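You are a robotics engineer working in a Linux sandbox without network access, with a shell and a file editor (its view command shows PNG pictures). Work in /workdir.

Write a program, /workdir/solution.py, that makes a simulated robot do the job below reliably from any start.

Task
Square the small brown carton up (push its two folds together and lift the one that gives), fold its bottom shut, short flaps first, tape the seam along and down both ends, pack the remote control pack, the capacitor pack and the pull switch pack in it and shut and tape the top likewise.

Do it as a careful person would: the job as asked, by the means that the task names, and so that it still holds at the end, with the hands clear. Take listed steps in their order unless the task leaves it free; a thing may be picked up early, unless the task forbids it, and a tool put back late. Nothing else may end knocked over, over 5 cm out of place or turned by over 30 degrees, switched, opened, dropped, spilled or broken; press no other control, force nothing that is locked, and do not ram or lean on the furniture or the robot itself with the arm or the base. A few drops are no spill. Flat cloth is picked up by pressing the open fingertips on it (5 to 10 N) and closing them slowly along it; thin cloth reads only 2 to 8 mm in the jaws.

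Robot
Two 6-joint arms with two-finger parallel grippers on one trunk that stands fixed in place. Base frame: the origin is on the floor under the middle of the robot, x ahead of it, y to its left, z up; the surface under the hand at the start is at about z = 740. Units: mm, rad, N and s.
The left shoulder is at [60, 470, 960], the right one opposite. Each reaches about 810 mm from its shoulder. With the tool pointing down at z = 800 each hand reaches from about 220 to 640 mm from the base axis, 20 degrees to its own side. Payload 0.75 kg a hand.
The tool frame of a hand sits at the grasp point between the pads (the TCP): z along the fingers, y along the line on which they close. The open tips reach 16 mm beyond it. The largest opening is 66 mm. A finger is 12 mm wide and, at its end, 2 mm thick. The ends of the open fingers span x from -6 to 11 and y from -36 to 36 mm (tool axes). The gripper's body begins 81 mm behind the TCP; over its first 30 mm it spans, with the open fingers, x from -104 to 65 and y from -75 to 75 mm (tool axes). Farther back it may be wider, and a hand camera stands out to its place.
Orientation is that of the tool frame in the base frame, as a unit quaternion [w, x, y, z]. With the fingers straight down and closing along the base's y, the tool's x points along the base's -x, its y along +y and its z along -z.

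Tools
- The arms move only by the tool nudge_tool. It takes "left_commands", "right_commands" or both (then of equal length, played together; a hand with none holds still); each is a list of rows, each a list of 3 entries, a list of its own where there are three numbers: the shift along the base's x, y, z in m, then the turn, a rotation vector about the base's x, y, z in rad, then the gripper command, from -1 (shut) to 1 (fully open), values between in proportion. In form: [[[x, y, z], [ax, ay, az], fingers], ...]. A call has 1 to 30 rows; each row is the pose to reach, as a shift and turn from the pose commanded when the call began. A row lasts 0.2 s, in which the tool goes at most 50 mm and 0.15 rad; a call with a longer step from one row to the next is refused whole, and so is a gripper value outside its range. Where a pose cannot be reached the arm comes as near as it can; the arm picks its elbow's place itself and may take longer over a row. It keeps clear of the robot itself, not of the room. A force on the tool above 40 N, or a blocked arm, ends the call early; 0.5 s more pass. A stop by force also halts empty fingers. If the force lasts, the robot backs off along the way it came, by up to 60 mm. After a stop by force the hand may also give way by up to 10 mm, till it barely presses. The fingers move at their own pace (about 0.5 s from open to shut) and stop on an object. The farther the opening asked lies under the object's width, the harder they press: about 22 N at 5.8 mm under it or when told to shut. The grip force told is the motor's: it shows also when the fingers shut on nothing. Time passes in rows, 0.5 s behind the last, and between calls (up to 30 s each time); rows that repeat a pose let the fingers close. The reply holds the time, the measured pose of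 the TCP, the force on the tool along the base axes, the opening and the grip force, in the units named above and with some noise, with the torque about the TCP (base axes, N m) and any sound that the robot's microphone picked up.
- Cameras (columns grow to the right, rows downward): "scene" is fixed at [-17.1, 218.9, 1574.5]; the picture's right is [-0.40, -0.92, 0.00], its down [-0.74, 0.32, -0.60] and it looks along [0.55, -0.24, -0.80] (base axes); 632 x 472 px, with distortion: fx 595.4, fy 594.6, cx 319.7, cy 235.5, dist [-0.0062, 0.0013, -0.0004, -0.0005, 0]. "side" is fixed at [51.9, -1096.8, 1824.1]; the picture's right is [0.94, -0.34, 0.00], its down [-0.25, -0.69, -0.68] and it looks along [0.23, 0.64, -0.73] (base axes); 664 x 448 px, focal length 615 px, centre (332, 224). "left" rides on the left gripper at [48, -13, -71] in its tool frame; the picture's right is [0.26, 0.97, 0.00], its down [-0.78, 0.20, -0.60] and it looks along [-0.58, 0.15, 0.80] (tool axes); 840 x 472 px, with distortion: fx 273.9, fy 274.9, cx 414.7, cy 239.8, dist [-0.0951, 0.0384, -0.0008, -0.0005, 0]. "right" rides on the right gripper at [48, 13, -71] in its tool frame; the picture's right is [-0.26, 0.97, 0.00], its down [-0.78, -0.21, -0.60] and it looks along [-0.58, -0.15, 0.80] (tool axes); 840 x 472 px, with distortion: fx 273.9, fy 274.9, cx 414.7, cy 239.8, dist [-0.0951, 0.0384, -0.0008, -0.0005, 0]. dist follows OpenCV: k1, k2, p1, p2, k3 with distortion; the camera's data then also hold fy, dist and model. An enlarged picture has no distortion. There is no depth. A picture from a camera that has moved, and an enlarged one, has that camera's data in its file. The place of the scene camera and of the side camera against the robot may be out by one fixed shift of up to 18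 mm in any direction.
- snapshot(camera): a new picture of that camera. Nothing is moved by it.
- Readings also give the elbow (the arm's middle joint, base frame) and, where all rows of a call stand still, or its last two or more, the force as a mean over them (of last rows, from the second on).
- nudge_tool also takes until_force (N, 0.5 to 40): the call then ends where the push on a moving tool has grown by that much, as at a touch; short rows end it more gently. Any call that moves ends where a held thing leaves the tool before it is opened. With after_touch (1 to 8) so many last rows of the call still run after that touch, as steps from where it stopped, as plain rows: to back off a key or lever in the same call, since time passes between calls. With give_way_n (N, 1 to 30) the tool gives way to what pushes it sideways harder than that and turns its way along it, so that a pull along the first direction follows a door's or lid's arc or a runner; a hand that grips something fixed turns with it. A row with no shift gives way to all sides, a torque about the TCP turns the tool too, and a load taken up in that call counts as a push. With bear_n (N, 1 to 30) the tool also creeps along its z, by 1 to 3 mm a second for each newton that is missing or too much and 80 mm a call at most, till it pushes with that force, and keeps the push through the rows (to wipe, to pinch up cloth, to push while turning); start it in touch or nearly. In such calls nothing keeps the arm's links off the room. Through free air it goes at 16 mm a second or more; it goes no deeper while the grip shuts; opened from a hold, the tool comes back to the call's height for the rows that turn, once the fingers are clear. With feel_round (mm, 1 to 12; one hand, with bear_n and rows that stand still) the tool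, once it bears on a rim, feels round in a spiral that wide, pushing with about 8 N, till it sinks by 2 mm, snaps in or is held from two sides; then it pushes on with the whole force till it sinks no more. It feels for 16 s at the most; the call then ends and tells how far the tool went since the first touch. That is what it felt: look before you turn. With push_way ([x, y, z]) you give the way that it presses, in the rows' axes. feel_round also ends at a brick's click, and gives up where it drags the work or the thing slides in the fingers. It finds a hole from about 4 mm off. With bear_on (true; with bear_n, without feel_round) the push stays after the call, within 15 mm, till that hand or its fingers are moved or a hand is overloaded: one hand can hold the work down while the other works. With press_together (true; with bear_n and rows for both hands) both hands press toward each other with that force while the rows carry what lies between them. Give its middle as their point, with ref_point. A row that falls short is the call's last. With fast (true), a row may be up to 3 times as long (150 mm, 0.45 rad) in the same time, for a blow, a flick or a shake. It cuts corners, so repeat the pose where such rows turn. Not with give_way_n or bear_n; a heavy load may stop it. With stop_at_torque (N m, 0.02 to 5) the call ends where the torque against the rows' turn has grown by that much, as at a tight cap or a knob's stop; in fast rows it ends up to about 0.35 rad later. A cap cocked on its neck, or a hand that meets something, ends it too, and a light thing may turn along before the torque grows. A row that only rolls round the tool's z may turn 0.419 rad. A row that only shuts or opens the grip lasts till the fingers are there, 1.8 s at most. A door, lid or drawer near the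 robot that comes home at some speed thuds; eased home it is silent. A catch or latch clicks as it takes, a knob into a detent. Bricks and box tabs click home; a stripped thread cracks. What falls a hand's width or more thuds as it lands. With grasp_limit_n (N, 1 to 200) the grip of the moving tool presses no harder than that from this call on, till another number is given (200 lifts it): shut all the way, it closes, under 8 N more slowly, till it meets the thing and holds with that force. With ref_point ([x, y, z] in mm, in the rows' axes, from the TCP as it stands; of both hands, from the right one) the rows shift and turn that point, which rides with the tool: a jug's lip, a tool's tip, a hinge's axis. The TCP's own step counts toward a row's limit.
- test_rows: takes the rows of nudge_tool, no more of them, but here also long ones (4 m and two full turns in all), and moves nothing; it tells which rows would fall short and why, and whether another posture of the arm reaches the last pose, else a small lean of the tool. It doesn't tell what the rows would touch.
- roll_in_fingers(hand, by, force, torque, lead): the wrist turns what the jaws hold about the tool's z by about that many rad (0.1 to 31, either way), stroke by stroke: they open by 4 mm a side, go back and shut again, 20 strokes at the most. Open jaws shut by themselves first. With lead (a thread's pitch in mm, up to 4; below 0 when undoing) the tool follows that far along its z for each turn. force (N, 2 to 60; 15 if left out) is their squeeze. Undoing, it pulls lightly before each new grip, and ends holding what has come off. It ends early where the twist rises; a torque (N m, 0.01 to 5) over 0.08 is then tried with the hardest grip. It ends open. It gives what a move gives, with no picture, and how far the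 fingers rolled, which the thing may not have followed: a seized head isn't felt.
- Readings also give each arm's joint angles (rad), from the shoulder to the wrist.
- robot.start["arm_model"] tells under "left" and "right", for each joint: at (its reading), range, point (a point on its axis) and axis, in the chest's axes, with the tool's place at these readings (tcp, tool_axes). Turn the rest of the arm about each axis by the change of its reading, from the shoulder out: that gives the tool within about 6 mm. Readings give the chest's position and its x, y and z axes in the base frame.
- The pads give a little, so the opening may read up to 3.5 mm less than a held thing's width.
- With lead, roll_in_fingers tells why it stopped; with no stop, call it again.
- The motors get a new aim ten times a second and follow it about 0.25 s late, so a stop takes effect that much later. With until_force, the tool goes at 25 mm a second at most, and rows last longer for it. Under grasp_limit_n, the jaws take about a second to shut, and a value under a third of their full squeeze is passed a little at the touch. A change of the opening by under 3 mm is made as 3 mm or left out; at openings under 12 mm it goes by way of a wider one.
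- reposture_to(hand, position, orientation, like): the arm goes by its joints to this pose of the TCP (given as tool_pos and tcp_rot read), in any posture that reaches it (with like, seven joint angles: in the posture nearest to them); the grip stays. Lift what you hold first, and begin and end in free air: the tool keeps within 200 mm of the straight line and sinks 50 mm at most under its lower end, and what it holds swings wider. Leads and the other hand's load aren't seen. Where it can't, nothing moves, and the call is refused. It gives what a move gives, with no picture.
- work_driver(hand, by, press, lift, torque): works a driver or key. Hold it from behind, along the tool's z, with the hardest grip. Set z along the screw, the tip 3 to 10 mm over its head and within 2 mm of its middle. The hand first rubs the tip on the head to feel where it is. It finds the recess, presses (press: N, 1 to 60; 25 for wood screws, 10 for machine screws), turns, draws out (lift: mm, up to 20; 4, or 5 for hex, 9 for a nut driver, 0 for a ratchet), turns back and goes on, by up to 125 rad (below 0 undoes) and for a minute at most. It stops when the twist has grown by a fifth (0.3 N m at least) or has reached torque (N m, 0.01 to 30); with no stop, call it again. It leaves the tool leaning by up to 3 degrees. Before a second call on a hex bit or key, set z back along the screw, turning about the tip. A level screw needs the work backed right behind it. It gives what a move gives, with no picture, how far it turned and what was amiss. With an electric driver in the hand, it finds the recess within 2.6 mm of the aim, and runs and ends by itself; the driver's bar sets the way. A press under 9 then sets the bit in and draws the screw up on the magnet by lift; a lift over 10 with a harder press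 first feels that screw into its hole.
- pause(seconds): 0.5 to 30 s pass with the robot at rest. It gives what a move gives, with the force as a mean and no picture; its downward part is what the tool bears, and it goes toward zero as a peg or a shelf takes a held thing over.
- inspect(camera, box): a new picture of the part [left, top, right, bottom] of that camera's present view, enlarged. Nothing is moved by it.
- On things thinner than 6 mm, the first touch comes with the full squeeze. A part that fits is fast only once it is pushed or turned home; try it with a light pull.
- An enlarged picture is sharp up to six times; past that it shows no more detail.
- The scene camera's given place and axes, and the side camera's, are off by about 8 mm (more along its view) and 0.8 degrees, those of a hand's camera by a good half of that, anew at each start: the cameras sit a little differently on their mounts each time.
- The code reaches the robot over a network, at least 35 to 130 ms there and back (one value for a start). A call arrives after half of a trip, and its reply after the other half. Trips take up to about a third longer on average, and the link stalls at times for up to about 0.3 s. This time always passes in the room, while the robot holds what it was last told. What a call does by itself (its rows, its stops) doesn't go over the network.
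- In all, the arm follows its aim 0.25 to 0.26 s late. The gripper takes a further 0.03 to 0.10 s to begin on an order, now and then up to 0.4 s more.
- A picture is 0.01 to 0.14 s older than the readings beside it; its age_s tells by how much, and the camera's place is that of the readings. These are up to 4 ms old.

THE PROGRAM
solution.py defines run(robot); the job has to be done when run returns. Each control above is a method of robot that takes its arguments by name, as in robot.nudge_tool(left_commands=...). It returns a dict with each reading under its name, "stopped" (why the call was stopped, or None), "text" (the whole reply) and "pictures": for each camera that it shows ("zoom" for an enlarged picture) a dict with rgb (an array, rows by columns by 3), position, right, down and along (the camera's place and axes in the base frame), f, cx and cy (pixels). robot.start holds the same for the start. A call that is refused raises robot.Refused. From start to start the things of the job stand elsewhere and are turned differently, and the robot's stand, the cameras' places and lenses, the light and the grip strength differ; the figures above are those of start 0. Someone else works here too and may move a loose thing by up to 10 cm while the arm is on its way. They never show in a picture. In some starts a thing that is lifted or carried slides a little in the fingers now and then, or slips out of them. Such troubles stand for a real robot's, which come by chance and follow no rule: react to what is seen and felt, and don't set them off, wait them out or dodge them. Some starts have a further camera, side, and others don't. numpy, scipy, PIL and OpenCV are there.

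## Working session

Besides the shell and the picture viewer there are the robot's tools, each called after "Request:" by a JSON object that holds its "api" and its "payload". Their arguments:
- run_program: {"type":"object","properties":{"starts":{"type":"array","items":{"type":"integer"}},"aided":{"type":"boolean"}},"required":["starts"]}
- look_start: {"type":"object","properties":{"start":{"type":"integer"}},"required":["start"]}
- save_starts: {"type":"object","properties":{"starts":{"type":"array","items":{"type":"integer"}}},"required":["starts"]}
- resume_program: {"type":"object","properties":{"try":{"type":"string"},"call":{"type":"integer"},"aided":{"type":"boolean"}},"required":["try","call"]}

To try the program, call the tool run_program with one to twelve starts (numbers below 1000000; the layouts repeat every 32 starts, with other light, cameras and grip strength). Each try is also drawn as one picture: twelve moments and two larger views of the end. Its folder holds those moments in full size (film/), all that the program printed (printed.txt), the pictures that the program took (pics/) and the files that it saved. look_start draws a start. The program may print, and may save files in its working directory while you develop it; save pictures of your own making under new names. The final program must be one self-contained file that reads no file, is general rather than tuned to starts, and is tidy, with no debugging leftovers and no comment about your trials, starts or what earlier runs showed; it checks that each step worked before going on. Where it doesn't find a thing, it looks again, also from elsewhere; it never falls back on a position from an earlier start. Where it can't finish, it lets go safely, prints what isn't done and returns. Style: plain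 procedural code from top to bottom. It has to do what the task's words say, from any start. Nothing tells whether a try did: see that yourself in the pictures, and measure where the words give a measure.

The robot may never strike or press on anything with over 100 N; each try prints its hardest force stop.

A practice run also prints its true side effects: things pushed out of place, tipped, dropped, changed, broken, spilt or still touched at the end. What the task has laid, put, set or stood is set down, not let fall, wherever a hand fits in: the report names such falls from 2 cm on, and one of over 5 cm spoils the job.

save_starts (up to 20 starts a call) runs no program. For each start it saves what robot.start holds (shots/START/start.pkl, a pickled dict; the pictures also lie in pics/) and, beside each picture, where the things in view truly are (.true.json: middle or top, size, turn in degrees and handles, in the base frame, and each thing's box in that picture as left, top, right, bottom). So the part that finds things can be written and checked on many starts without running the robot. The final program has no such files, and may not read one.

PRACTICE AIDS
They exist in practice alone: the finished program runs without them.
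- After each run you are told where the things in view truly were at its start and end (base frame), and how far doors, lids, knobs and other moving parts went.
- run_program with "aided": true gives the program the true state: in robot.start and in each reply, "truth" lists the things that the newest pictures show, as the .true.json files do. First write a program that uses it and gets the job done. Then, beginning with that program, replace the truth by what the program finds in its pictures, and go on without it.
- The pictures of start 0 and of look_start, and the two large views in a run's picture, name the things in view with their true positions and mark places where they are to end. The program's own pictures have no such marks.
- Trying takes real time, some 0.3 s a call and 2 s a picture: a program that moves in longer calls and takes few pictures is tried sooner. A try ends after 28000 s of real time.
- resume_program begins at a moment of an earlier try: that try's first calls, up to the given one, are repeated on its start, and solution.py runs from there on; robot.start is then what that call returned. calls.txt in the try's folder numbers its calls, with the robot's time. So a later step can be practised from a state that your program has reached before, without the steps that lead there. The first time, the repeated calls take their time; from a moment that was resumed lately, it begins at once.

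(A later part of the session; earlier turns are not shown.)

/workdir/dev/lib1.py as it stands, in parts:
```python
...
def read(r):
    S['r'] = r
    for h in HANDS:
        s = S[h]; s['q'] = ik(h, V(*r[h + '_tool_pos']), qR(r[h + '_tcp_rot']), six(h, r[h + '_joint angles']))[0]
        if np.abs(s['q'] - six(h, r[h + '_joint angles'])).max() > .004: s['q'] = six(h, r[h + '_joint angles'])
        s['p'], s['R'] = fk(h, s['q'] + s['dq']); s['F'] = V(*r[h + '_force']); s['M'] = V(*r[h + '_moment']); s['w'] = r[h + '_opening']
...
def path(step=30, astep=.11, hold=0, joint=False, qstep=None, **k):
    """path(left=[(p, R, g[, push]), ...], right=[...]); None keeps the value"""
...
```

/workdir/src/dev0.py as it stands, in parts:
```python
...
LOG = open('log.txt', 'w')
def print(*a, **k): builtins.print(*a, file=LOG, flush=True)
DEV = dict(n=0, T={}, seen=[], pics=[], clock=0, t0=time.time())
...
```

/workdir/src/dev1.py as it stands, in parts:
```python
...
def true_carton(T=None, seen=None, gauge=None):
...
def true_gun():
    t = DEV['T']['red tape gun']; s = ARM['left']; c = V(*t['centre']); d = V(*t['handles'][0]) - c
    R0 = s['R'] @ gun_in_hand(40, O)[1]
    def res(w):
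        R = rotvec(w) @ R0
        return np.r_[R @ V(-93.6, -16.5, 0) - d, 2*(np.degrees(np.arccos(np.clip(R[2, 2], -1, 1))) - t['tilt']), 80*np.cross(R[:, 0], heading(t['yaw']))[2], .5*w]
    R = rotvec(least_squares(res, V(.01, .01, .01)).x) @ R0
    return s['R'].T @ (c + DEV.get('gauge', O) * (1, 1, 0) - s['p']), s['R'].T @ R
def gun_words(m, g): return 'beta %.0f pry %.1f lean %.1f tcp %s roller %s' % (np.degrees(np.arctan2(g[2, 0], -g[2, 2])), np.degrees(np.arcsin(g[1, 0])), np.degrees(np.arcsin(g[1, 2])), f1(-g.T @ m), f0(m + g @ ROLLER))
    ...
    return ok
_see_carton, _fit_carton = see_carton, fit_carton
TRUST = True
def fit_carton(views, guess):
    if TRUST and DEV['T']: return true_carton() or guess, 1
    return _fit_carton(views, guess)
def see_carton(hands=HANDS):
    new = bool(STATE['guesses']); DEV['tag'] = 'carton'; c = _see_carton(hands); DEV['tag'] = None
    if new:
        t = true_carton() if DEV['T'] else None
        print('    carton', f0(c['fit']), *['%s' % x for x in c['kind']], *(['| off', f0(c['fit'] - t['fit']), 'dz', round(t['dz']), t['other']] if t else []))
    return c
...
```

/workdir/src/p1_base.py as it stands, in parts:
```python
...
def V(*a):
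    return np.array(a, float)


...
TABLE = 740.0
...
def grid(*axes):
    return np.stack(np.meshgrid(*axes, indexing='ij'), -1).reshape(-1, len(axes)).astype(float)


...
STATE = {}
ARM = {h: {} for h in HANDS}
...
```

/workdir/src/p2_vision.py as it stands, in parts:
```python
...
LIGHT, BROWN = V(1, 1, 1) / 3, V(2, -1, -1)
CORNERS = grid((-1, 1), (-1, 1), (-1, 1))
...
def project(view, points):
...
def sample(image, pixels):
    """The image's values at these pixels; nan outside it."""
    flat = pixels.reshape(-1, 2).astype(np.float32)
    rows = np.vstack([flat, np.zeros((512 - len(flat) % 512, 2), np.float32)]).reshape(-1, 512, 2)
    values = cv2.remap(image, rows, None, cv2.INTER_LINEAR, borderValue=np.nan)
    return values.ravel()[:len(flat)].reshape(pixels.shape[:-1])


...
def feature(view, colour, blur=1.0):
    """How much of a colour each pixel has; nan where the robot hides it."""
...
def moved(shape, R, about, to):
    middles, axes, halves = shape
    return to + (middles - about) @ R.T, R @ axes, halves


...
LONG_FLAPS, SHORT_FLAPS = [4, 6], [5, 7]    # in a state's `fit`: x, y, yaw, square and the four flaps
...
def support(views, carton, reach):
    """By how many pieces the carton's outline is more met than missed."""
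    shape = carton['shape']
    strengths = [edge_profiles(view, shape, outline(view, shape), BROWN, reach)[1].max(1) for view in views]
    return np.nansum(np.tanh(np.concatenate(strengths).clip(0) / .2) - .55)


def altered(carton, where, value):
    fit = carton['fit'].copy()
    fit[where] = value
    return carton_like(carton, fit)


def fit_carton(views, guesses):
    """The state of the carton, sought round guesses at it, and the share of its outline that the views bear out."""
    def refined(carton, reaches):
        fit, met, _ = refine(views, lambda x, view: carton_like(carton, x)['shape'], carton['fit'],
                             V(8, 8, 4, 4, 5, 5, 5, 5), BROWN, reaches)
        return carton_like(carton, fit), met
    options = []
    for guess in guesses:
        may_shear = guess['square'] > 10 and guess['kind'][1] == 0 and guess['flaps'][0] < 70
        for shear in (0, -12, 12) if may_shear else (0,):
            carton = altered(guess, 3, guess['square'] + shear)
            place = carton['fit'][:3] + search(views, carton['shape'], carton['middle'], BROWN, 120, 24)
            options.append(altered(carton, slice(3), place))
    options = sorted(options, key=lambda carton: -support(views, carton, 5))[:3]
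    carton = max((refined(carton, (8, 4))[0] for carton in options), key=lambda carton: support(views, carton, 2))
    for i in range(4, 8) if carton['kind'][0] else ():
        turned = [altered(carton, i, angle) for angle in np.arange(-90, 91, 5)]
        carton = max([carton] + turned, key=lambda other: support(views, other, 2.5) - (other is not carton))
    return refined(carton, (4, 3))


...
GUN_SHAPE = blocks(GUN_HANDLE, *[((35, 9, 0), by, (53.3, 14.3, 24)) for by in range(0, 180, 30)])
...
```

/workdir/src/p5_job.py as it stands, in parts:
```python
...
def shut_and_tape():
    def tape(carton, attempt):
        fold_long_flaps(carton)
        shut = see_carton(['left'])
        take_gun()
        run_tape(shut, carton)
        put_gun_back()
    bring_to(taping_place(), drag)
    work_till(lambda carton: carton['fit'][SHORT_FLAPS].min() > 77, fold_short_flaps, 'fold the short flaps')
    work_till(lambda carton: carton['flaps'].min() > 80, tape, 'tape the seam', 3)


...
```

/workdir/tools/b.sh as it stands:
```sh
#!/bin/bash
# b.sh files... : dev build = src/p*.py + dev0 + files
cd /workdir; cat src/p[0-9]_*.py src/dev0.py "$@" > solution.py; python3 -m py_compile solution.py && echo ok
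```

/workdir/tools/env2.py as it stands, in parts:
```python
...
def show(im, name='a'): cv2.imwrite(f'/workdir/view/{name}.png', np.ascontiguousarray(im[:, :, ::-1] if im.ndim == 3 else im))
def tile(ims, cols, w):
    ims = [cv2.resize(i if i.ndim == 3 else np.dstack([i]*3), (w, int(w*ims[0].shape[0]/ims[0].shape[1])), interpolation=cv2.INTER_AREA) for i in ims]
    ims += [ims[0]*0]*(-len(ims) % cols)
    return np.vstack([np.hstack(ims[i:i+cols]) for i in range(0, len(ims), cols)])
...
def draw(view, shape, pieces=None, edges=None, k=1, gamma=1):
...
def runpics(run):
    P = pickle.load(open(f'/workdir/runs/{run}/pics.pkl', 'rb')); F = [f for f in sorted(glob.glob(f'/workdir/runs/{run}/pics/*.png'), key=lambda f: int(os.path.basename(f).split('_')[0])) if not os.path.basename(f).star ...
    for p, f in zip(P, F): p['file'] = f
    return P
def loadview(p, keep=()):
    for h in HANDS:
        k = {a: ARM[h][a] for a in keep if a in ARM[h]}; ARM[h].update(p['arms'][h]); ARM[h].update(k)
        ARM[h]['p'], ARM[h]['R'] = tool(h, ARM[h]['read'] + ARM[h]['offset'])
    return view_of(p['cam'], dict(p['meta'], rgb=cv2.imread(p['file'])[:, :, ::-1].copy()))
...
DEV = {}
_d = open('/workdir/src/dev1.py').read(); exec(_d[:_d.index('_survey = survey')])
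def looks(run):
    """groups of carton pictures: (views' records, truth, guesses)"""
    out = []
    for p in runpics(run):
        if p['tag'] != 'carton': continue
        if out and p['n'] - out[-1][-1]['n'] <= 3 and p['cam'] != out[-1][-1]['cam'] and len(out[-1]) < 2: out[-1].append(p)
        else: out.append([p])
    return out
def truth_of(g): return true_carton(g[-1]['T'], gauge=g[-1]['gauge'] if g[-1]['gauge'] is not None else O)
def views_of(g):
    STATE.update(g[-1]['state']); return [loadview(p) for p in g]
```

View /workdir/view/a.png

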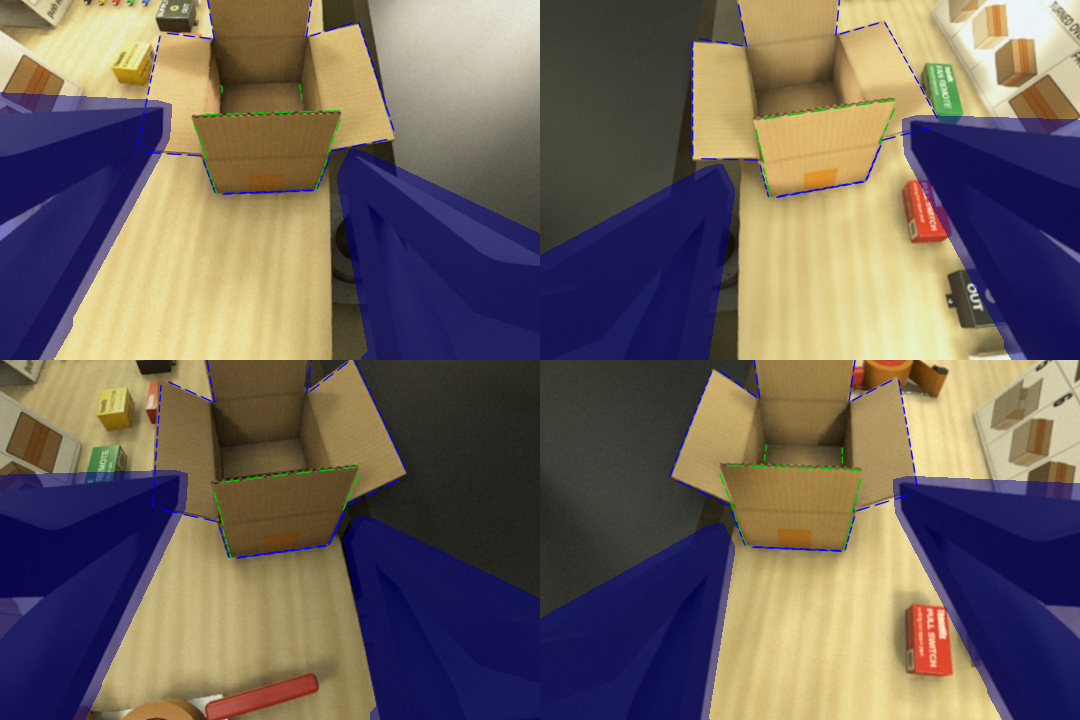

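```bash
cd /workdir; python3 - <<'E'
import re
p='src/p2_vision.py'; s=open(p).read()
s=s.replace('''def altered(carton, where, value):''','''def silhouette(view, shape):
    """The pixels, of every fourth row and column, that a shape covers."""
    middles, axes, halves = shape
    mask = np.zeros(view['hidden'][::4, ::4].shape, np.uint8)
    for corners in project(view, middles[:, None] + CORNERS * halves[:, None] @ axes.transpose(0, 2, 1)):
        cv2.fillConvexPoly(mask, cv2.convexHull(np.int32(corners.clip(-4000, 4000) / 4 + .5)), 1)
    return mask > 0


def best_flap(views, carton, flap, angles):
    """The carton with one flap at the angle that best explains the edges and the brown in the views."""
    browns = [feature(view, BROWN)[::4, ::4] for view in views]
    browns = [np.tanh((brown - np.nanmedian(brown[silhouette(view, carton['shape'])]) + .18) / .08)
              for view, brown in zip(views, browns)]

    def merit(other):
        covered = sum(np.nansum(brown[silhouette(view, other['shape'])]) for view, brown in zip(views, browns))
        return support(views, other, 2.5) + covered / 25 - 2 * (other is not carton)
    return max([carton] + [altered(carton, flap, angle) for angle in angles], key=merit)


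def altered(carton, where, value):''')
s=s.replace('''    for i in range(4, 8) if carton['kind'][0] else ():
        turned = [altered(carton, i, angle) for angle in np.arange(-90, 91, 5)]
        carton = max([carton] + turned, key=lambda other: support(views, other, 2.5) - (other is not carton))
''','''    guessed = np.array([guess['fit'] for guess in guesses if guess['kind'] == carton['kind']])
    for flap in LONG_FLAPS + SHORT_FLAPS:
        if np.ptp(guessed[:, flap]) > 0 and (flap in LONG_FLAPS or carton['fit'][LONG_FLAPS].min() < 30):
            angles = np.arange(guessed[:, flap].min() - 10, min(guessed[:, flap].max() + 11, 91), 5)
            carton = best_flap(views, carton, flap, angles)
''')
open(p,'w').write(s)
E
python3 tools/evalc.py 067 068 069 2>&1 | cut -c1-170
```

```text
068_start25 72 open_carton [367 -35  90  74   0   0   0   0]  err [  8 117  -9 -37  -2   0   0   0] met 0.36
068_start25 92 back_off [367 -48  90  92   0   0   0   0]  err [-45 -48   4   8  -9   0   0   1] met 0.23
068_start25 109 quarter_turn [369 -48  91  88   0   0   0   0] (np.True_, 0) err [-42  38 -21   5   1   0   0   0] met 0.24
068_start25 127 drag [336  26  43  89   0   0   0   0]  err [-10   1  56   1  -2   1  -7  -5] met 0.33
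068_start25 144 fold_short_flaps [335  25  42  87  -2  85  -2  85]  err [  0 -15   5  -3   2 -61   2 -45] met 0.43
068_start25 160 fold_long_flaps [335  23  41  90  90  92  90  92]  err [  5  -8   2 -11 -91  -5 -96  -5] met 0.60
068_start25 200 put_gun_back [332  11  41  90  90  91  90  91]  err [ -2  18   0   2 -50  -7 -43  -7] met 0.29
069_start11 123 fold_short_flaps [338  26  41  90   0  85   0  85]  err [  0  -1   0   0  -1  -2   0 -57] met 0.79
069_start23 308 back_off [316   8  86  90 -71  -1 -54   0]  err [-2 -1  0  0 24  0  3 -4] met 0.81
069_start26 257 spread_long_flaps [295  12  92  90 -56   0 -54   0]  err [-2  0 -1  1 63 -1  3 -1] met 0.77
069_start6 138 fold_long_flaps [342  30  40  90  90  91  90  91]  err [-6  0  1  0  2 -1 -1 -1] met 0.81
slide_flat         7 med [-0.1 -0.2 -0.1  0.3  0.6  1.1 -1.1 -0.2] max [5 1 1 1 5 4 4 2] met 0.91..0.94
open_carton        9 med [ 0.   0.  -0.1  0.8 -2.3  1.1  0.7  0.7] max [  8 117   9  37   8   4   2   3] met 0.36..0.86
back_off           9 med [-0.3 -0.7 -0.1  0.6  0.4 -0.2  0.   0.6] max [45 48  4  8 24  4  3  4] met 0.23..0.81
quarter_turn       16 med [ 0.  -0.1 -0.3  0.5  0.4 -0.6 -0.9  0.3] max [42 38 21  5  2  2  2  6] met 0.24..0.81
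drag               16 med [-0.5 -1.   0.3 -0.5  0.9 -1.2 -0.8 -1.9] max [10  2 56  2  3  3  7  5] met 0.33..0.82
fold_short_flaps   5 med [-0.4 -1.   1.  -0.6  1.5 -1.6  1.2 -2.7] max [ 4 15  5  3  2 61  2 57] met 0.43..0.83
fold_long_flaps    5 med [-1.  -1.4  0.8 -0.  -1.  -1.  -2.9 -0.8] max [ 6  8  2 11 91  5 96  5] met 0.60..0.75
put_gun_back       5 med [-1.1 -0.3  1.  -0.1 -6.2 -0.5 -7.6 -0.4] max [ 4 18  2  2 50  7 43  7] met 0.29..0.67
shove              4 med [-0.3  0.8 -0.7  0.3 -4.2  0.2 -4.8  0.2] max [4 2 1 0 5 0 6 0] met 0.66..0.72
spread_long_flaps  7 med [-2.3 -1.4 -0.   0.6  6.5 -0.9  3.3 -0.4] max [ 5  2  1  1 63  2  5  1] met 0.74..0.81
1.3 s each
```

```bash
cd /workdir; cat > /tmp/t1.py <<'E'
exec(open('/workdir/tools/env2.py').read())
ims=[]
for run,n,flap in (('069_start11',123,7),('069_start26',257,4)):
  for g in looks(run):
    if g[0]['n']!=n: continue
    t=truth_of(g); views=views_of(g); c,met=fit_carton(views,STATE['guesses'])
    print(run,g[0]['n'],t['fit'].round(),(c['fit']-t['fit']).round())
    browns = [feature(view, BROWN)[::4, ::4] for view in views]
    browns = [np.tanh((brown - np.nanmedian(brown[silhouette(view, c['shape'])]) + .18) / .08) for view, brown in zip(views, browns)]
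    print(np.array([support(views,altered(c,flap,a),2.5) for a in range(-90,91,10)]).round())
    print(np.array([sum(np.nansum(b[silhouette(v,altered(c,flap,a)['shape'])]) for v,b in zip(views,browns))/25 for a in range(-90,91,10)]).round())
    ims+=[draw(v,c['shape'])[0:360,150:690] for v in views]
    ims+=[cv2.resize(np.uint8(np.nan_to_num(b)*127+127),(840,472))[0:360,150:690] for b in browns]
show(tile(ims,4,330))
E
python3 /tmp/t1.py
```

```text
069_start11 123 [338.  26.  41.  90.   0.  85.   0.  85.] [ -0.  -1.   0.  -0.  -1.  -2.   0. -57.]
[26. 29. 27. 26. 25. 23. 22. 23. 26. 27. 27. 29. 34. 29. 29. 26. 26. 31. 30.]
[163. 164. 164. 163. 162. 161. 161. 163. 163. 165. 166. 167. 169. 168. 168. 167. 167. 167. 167.]
069_start26 257 [295.  12.  92.  90. -56.  -0. -54.   0.] [-2. -0. -1.  1. 63. -1.  3. -1.]
[30. 33. 34. 35. 37. 35. 31. 30. 31. 35. 42. 35. 35. 34. 34. 34. 35. 33. 34.]
[126. 127. 127. 128. 128. 128. 126. 124. 122. 118. 116. 117. 116. 117. 117. 117. 117. 117. 117.]
```

View /workdir/view/a.png

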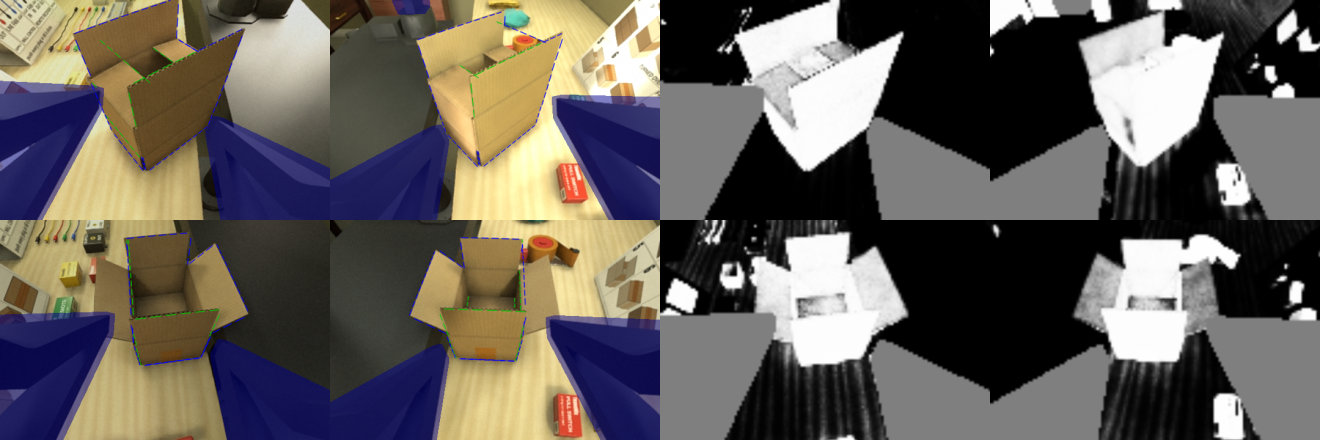

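```bash
cd /workdir; cat > /tmp/t1.py <<'E'
exec(open('/workdir/tools/env2.py').read())
for run in ('069_start11','069_start26','069_start23','069_start6'):
  for g in looks(run):
    if g[0]['step'] not in ('spread_long_flaps','put_gun_back'): continue
    t=truth_of(g); views=views_of(g)
    o=[]
    for v in views:
        b=feature(v,BROWN)[::4,::4]; m=silhouette(v,t['shape'])
        tab=sample(feature(v,BROWN),project(v,grid(np.arange(280,520,20),np.arange(-300,301,20),[TABLE])))
        o+=[np.nanpercentile(tab,(10,30,50)).round(2),np.nanpercentile(b[m],(5,20,50)).round(2)]
    print(run,g[0]['step'][:6],*o)
E
python3 /tmp/t1.py
```

```text
069_start11 put_gu [0.48 0.61 0.84] [0.74 0.83 1.  ] [0.33 0.51 0.77] [0.72 0.78 0.89]
069_start11 spread [0.52 0.64 0.89] [0.62 0.73 0.95] [0.5  0.6  0.75] [0.58 0.68 0.76]
069_start26 put_gu [0.52 0.59 0.83] [0.74 0.81 0.89] [0.5  0.56 0.8 ] [0.72 0.79 0.98]
069_start26 spread [0.53 0.58 0.74] [0.66 0.74 0.81] [0.52 0.58 0.69] [0.62 0.69 0.83]
069_start26 spread [0.52 0.58 0.72] [0.65 0.73 0.81] [0.52 0.58 0.67] [0.62 0.69 0.83]
069_start26 spread [0.52 0.58 0.72] [0.65 0.73 0.81] [0.51 0.57 0.67] [0.63 0.69 0.83]
069_start26 spread [0.52 0.57 0.72] [0.66 0.73 0.82] [0.51 0.56 0.67] [0.63 0.69 0.83]
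069_start26 spread [0.52 0.57 0.72] [0.65 0.73 0.81] [0.51 0.56 0.66] [0.63 0.69 0.83]
069_start26 spread [0.52 0.57 0.71] [0.67 0.73 0.82] [0.51 0.56 0.64] [0.63 0.69 0.83]
069_start26 spread [0.51 0.56 0.69] [0.66 0.73 0.81] [0.5  0.55 0.65] [0.61 0.69 0.83]
069_start26 spread [0.52 0.57 0.68] [0.66 0.73 0.81] [0.5  0.55 0.64] [0.61 0.69 0.82]
069_start23 put_gu [0.5  0.77 0.86] [0.64 0.83 0.91] [0.41 0.49 0.77] [0.71 0.76 1.04]
069_start6 put_gu [0.58 0.65 0.91] [0.73 0.89 0.97] [0.66 0.73 0.93] [0.87 0.92 1.18]
069_start6 spread [0.61 0.72 0.85] [0.71 0.8  0.86] [0.65 0.72 0.81] [0.77 0.82 1.04]
069_start6 spread [0.6  0.71 0.81] [0.72 0.79 0.85] [0.64 0.72 0.8 ] [0.77 0.81 1.04]
069_start6 spread [0.6  0.7  0.81] [0.72 0.79 0.85] [0.64 0.72 0.79] [0.76 0.81 1.04]
069_start6 spread [0.6  0.69 0.8 ] [0.71 0.79 0.85] [0.64 0.71 0.79] [0.76 0.81 1.03]
069_start6 spread [0.6  0.67 0.79] [0.72 0.79 0.85] [0.64 0.71 0.79] [0.77 0.81 1.04]
069_start6 spread [0.6  0.66 0.79] [0.72 0.79 0.85] [0.64 0.71 0.78] [0.76 0.81 1.03]
069_start6 spread [0.6  0.67 0.78] [0.71 0.79 0.85] [0.64 0.71 0.78] [0.76 0.81 1.03]
069_start6 spread [0.6  0.66 0.78] [0.72 0.79 0.85] [0.63 0.7  0.78] [0.74 0.81 1.02]
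```

```bash
cd /workdir; python3 - <<'E'
p='src/p2_vision.py'; s=open(p).read()
old=s[s.index("    browns = [feature(view, BROWN)[::4, ::4] for view in views]"):s.index("    def merit(other):")]
s=s.replace(old,'''    table = grid(np.arange(280, 520, 20), np.arange(-300, 301, 20), [TABLE])
    levels = [np.nanpercentile(sample(feature(view, BROWN), project(view, table)), 25) + .08 for view in views]
    browns = [np.tanh((feature(view, BROWN)[::4, ::4] - level) / .05) for view, level in zip(views, levels)]

''')
s=s.replace("covered / 25 - 2 * (other is not carton)","covered / 25 - 5 * (other is not carton)")
open(p,'w').write(s)
E
python3 tools/evalc.py 067 069 2>&1 | cut -c1-170;  python3 tools/evalc.py 067 069 -old 2>&1 | cut -c1-170 | head -20
```

```text
slide_flat         7 med [-0.1 -0.2 -0.1  0.3  0.6  1.1 -1.1 -0.2] max [5 1 1 1 5 4 4 2] met 0.91..0.94
open_carton        8 med [-0.2 -0.3 -0.   0.8 -2.3  1.5  0.7  1. ] max [5 1 1 1 8 4 2 3] met 0.79..0.87
back_off           8 med [ 0.  -0.5 -0.1  0.5  0.6 -0.6  0.   0.4] max [2 2 0 2 8 4 3 4] met 0.73..0.84
quarter_turn       15 med [ 0.  -0.1 -0.3  0.3  0.4 -0.8 -0.9  0.4] max [5 3 1 3 2 2 2 6] met 0.71..0.81
drag               15 med [-0.5 -1.   0.3 -0.7  1.1 -1.3 -0.7 -1.8] max [4 2 2 2 3 3 3 4] met 0.69..0.83
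fold_short_flaps   4 med [-0.7 -0.5  0.9 -0.5  1.1 -1.4  0.6 -1.7] max [4 1 1 1 2 2 1 3] met 0.78..0.86
fold_long_flaps    4 med [-1.3 -1.2  0.7  0.1 -1.  -0.9 -1.7 -0.8] max [6 2 1 1 6 1 3 1] met 0.75..0.79
put_gun_back       4 med [-0.6 -0.9  1.1 -0.5 -5.4 -0.4 -5.3 -0.3] max [4 3 2 1 8 1 8 0] met 0.63..0.66
shove              4 med [-0.3  0.8 -0.7  0.3 -4.2  0.2 -4.8  0.2] max [4 2 1 0 5 0 6 0] met 0.66..0.72
spread_long_flaps  7 med [-2.5 -1.4 -0.1  0.5  3.4 -1.3  3.6 -0.4] max [5 2 1 1 7 2 5 2] met 0.74..0.81
1.1 s each
067_start25 124 drag [360   7  58  75   0   0   0   0]  err [ -9 -35   7  21  -1  -2  -1  -1] met 0.28
067_start3 124 drag [351  13  53  79   0   0   0   0]  err [-10  -6  36  25  -1   1  -2  -2] met 0.21
067_start3 137 drag [350  15  51  81   0   0   0  -1]  err [ 1  3  3  3  2 -3 -1 -4] met 0.49
069_start11 106 drag [338  25  40  91   0  -1   0   0]  err [-29 -68  76  14  -1   0   0   1] met 0.25
069_start11 123 fold_short_flaps [338  26  41  90   0  85   0  85]  err [  0  -1   0   0  -1 -83   0 -82] met 0.66
069_start11 139 fold_long_flaps [337  23  41  90  90  90  90  90]  err [ -1   0   1  -1 -91  -6 -93  -5] met 0.51
069_start11 190 shove [350   1  92  90  90  90  90  90]  err [ 46  97 -52   1  -6   0  -4   0] met 0.23
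069_start11 239 spread_long_flaps [353   7  97  90 -79   0 -77   0]  err [ 0 -1  0  0 84 -2 81  0] met 0.70
069_start23 127 drag [322  -1  42  90   0  -1   0   1]  err [-27 -67  73  14  -2   0   0   0] met 0.30
069_start23 144 fold_short_flaps [322   0  41  89   0  85   0  85]  err [ -1  -1   1  -1   2 -82  -1 -88] met 0.73
069_start23 160 fold_long_flaps [324  -3  41  90  90  91  90  91]  err [ -1   0   0  -1 -90  -6 -88  -6] met 0.60
069_start23 238 shove [360 -81  91  90  90  90  90  90]  err [-27 -45 -73   0   0   0   0   0] met 0.17
069_start23 308 back_off [316   8  86  90 -71  -1 -54   0]  err [-11  -1   4  -3  77  -1  52  -4] met 0.47
069_start26 107 drag [332  27  42  90   0  -1   0   1]  err [-27 -67  74  15  -3   0  -1   0] met 0.27
069_start26 124 fold_short_flaps [332  27  42  88   0  85   0  85]  err [  0   1   1  -2   0 -85   2 -83] met 0.68
069_start26 140 fold_long_flaps [330  26  40  90  90  91  90  91]  err [  0   0   0   0 -91  -6 -92  -6] met 0.60
069_start26 181 put_gun_back [327  29  40  90  90  90  90  90]  err [ 1  0  2 -1 -2  0 -8  0] met 0.53
069_start26 190 shove [367 -41  91  89  90  90  90  90]  err [-33 -47 -82  -8   0   0   0   0] met 0.38
069_start26 257 spread_long_flaps [295  12  92  90 -56   0 -54   0]  err [-1  0  0  1 63 -1 59 -1] met 0.75
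069_start6 106 drag [338  30  42  89   0  -1   0   1]  err [-11   8  16  -7  -2  -2  -2  -3] met 0.23
```

```bash
cd /workdir; cat > /tmp/t1.py <<'E'
exec(open('/workdir/tools/env2.py').read())
ims=[]
for run in sorted(glob.glob('runs/069*')):
  run=os.path.basename(run)
  for p in runpics(run):
    if p['tag']!='gun': continue
    v=loadview(p); DEV.update(T=p['T'],gauge=p['gauge']); m,g=true_gun(); print(run,p['n'],gun_words(m,g), ARM['left']['opening'])
    a=ARM['left']; shape=moved(GUN_SHAPE,a['R']@g,O,a['p']+a['R']@m)
    v['hidden'][:]=False
    ims.append(draw(v,shape))
show(tile(ims[:4],2,640))
E
python3 /tmp/t1.py
```

```text
Traceback (most recent call last):
  File "/tmp/t1.py", line 7, in <module>
    v=loadview(p); DEV.update(T=p['T'],gauge=p['gauge']); m,g=true_gun(); print(run,p['n'],gun_words(m,g), ARM['left']['opening'])
                                                                                           ~~~~~~~~~^^^^^
  File "<string>", line 35, in gun_words
NameError: name 'f1' is not defined
```

View /workdir/view/a.png

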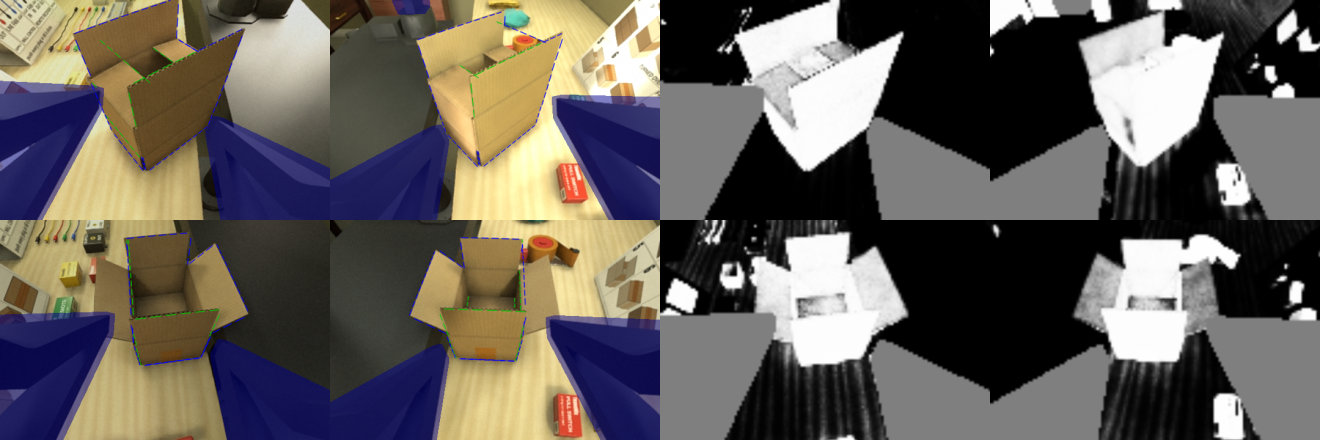

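```bash
cd /workdir; cat >> tools/env2.py <<'E'
def f0(v): return np.round(np.asarray(v, float)).astype(int).tolist()
def f1(v): return np.round(np.asarray(v, float), 1).tolist()
E
python3 /tmp/t1.py
```

```text
069_start11 155 beta 49 pry -0.0 lean -1.9 tcp [-43.1, -15.6, -10.5] roller [130, 31, 129] 21.8
069_start23 201 beta 47 pry 0.3 lean -2.1 tcp [-54.0, -16.2, -16.0] roller [144, 32, 130] 22.0
069_start26 156 beta 50 pry -0.4 lean 2.9 tcp [-42.9, -18.1, -9.1] roller [124, 29, 134] 21.8
069_start6 154 beta 48 pry 0.7 lean -0.4 tcp [-50.7, -18.5, -15.1] roller [139, 31, 130] 22.0
```

View /workdir/view/a.png

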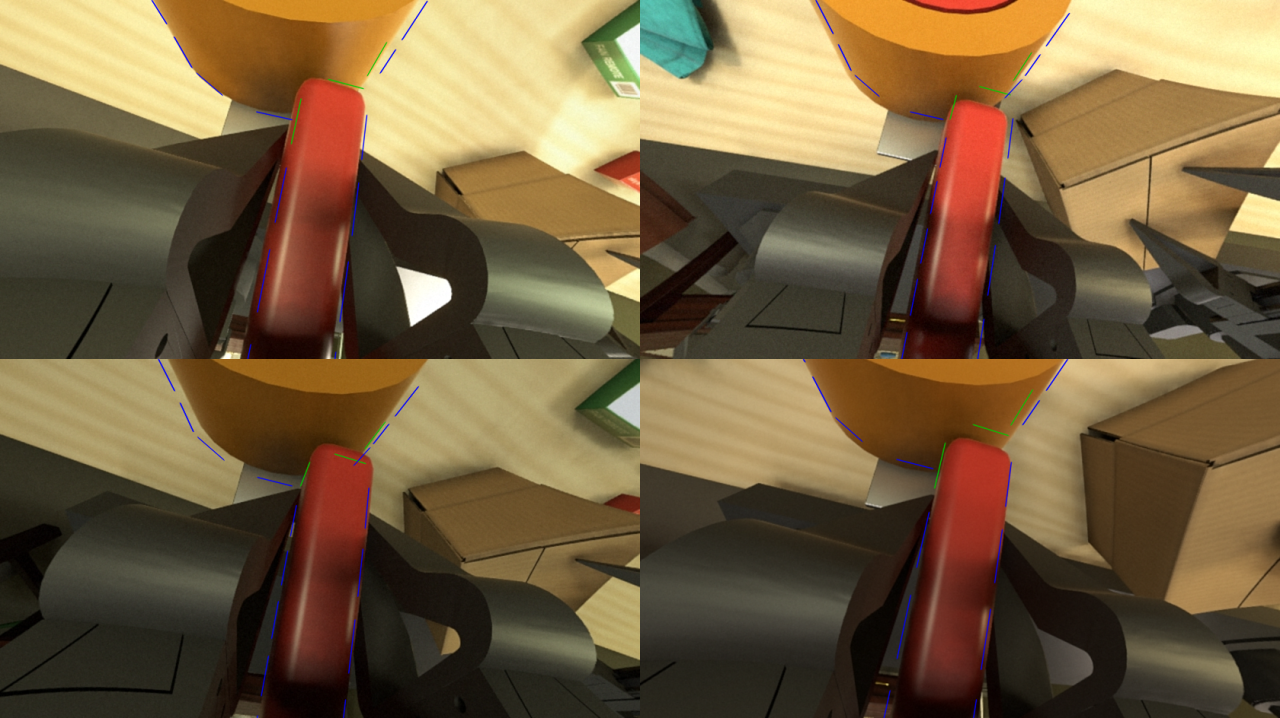

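```bash
cd /workdir; python3 - <<'E'
p='src/dev1.py'; s=open(p).read()
s=s.replace('''_see_carton, _fit_carton = see_carton, fit_carton
TRUST = True
def fit_carton(views, guess):
    if TRUST and DEV['T']: return true_carton() or guess, 1
    return _fit_carton(views, guess)
''','''_see_carton, _fit_carton = see_carton, fit_carton
TRUST = True
def fit_carton(views, guesses):
    c, met = _fit_carton(views, guesses); DEV['met'] = met
    if met <= .55: print('    poor look', f0(c['fit']), round(met, 2))
    return c, met
''')
s=s.replace("*['%s' % x for x in c['kind']], *(","'m%.2f' % DEV['met'], *(")
s=s.replace("['| off', f0(c['fit'] - t['fit']), 'dz', round(t['dz']), t['other']] if t else []","['| off', f0(c['fit'] - t['fit']), 'dz', round(t['dz'])] if t and (np.any(np.abs(c['fit'] - t['fit']) > V(5, 5, 3, 4, 9, 9, 9, 9)) or abs(t['dz']) > 4) else []")
s=s.replace("def print(*a","def print(*a")
open(p,'w').write(s)
p='src/dev0.py'; s=open(p).read()
s=s.replace("def print(*a, **k): builtins.print(*a, file=LOG, flush=True)","def print(*a, **k): builtins.print(' '.join(str(x) for x in a).replace(', ', ' '), file=LOG, flush=True)")
open(p,'w').write(s)
p='src/p5_job.py'; s=open(p).read()
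s=s.replace("carton['flaps'].min() > 80, tape","carton['flaps'].min() > 70, tape")
open(p,'w').write(s)
E
cat tools/dall.sh; time tools/dall.sh 2>&1 | tail -30 | cut -c1-200; tools/b.sh src/dev1.py
```

```text
#!/bin/bash
cd /workdir; (OMP_NUM_THREADS=1 python3 tools/dry2.py 0 1 2 3 4 5 6 7 8 9 10 11 24 "$@" > /tmp/d1.txt &  OMP_NUM_THREADS=1 python3 tools/dry2.py 12 13 14 15 16 17 18 19 20 21 22 23 "$@" > /tmp/d2.txt; wait); grep -hv " time " /tmp/d1.txt; echo; grep -hv " time " /tmp/d2.txt
open_carton:211 < square_up:43               things -9@2
take_gun:50 < tape:56                        tab 7@0
take_gun:52 < tape:56                        tab 7@0
run_tape:120 < tape:57                       gap 23@2
run_tape:121 < tape:57                       gap 14@0
quarter_turn:238 < tip_over:68               things 9@2
quarter_turn:238 < tip_over:70               things 2@5
quarter_turn:241 < tip_over:70               things 2@5
quarter_turn:242 < tip_over:70               things 8@5
quarter_turn:244 < tip_over:70               things 5@2
pack:209 < pack_it:86                        tab 4@11 things 10@2
pack:211 < pack_it:86                        tab 4@11 things 10@2

slide_flat:156 < square_up:42                rD 17@20
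slide_flat:159 < square_up:42                rD 17@20
slide_flat:160 < square_up:42                rD 17@20
open_carton:191 < square_up:43               things 10@23
open_carton:195 < square_up:43               tab -0@12 things 5@23
open_carton:199 < square_up:43               tab 4@23
open_carton:200 < square_up:43               tab -0@12 things 5@23
open_carton:205 < square_up:43               tab -0@13 things 4@23
open_carton:208 < square_up:43               tab 5@13
open_carton:210 < square_up:43               tab 5@14
take_gun:50 < tape:56                        tab 7@12
take_gun:52 < tape:56                        tab 7@12
run_tape:120 < tape:57                       gap 23@13
run_tape:121 < tape:57                       gap 14@13
pack:209 < pack_it:86                        tab 4@16 rD 17@20 rlim 3@20 things -0@18
pack:211 < pack_it:86                        tab 4@16 rD 17@20 rlim 3@20 things -0@18
pack:215 < pack_it:86                        rD 17@20 things 11@18
ok
real	4m9.440s
user	7m26.875s
sys	0m0.253s
```

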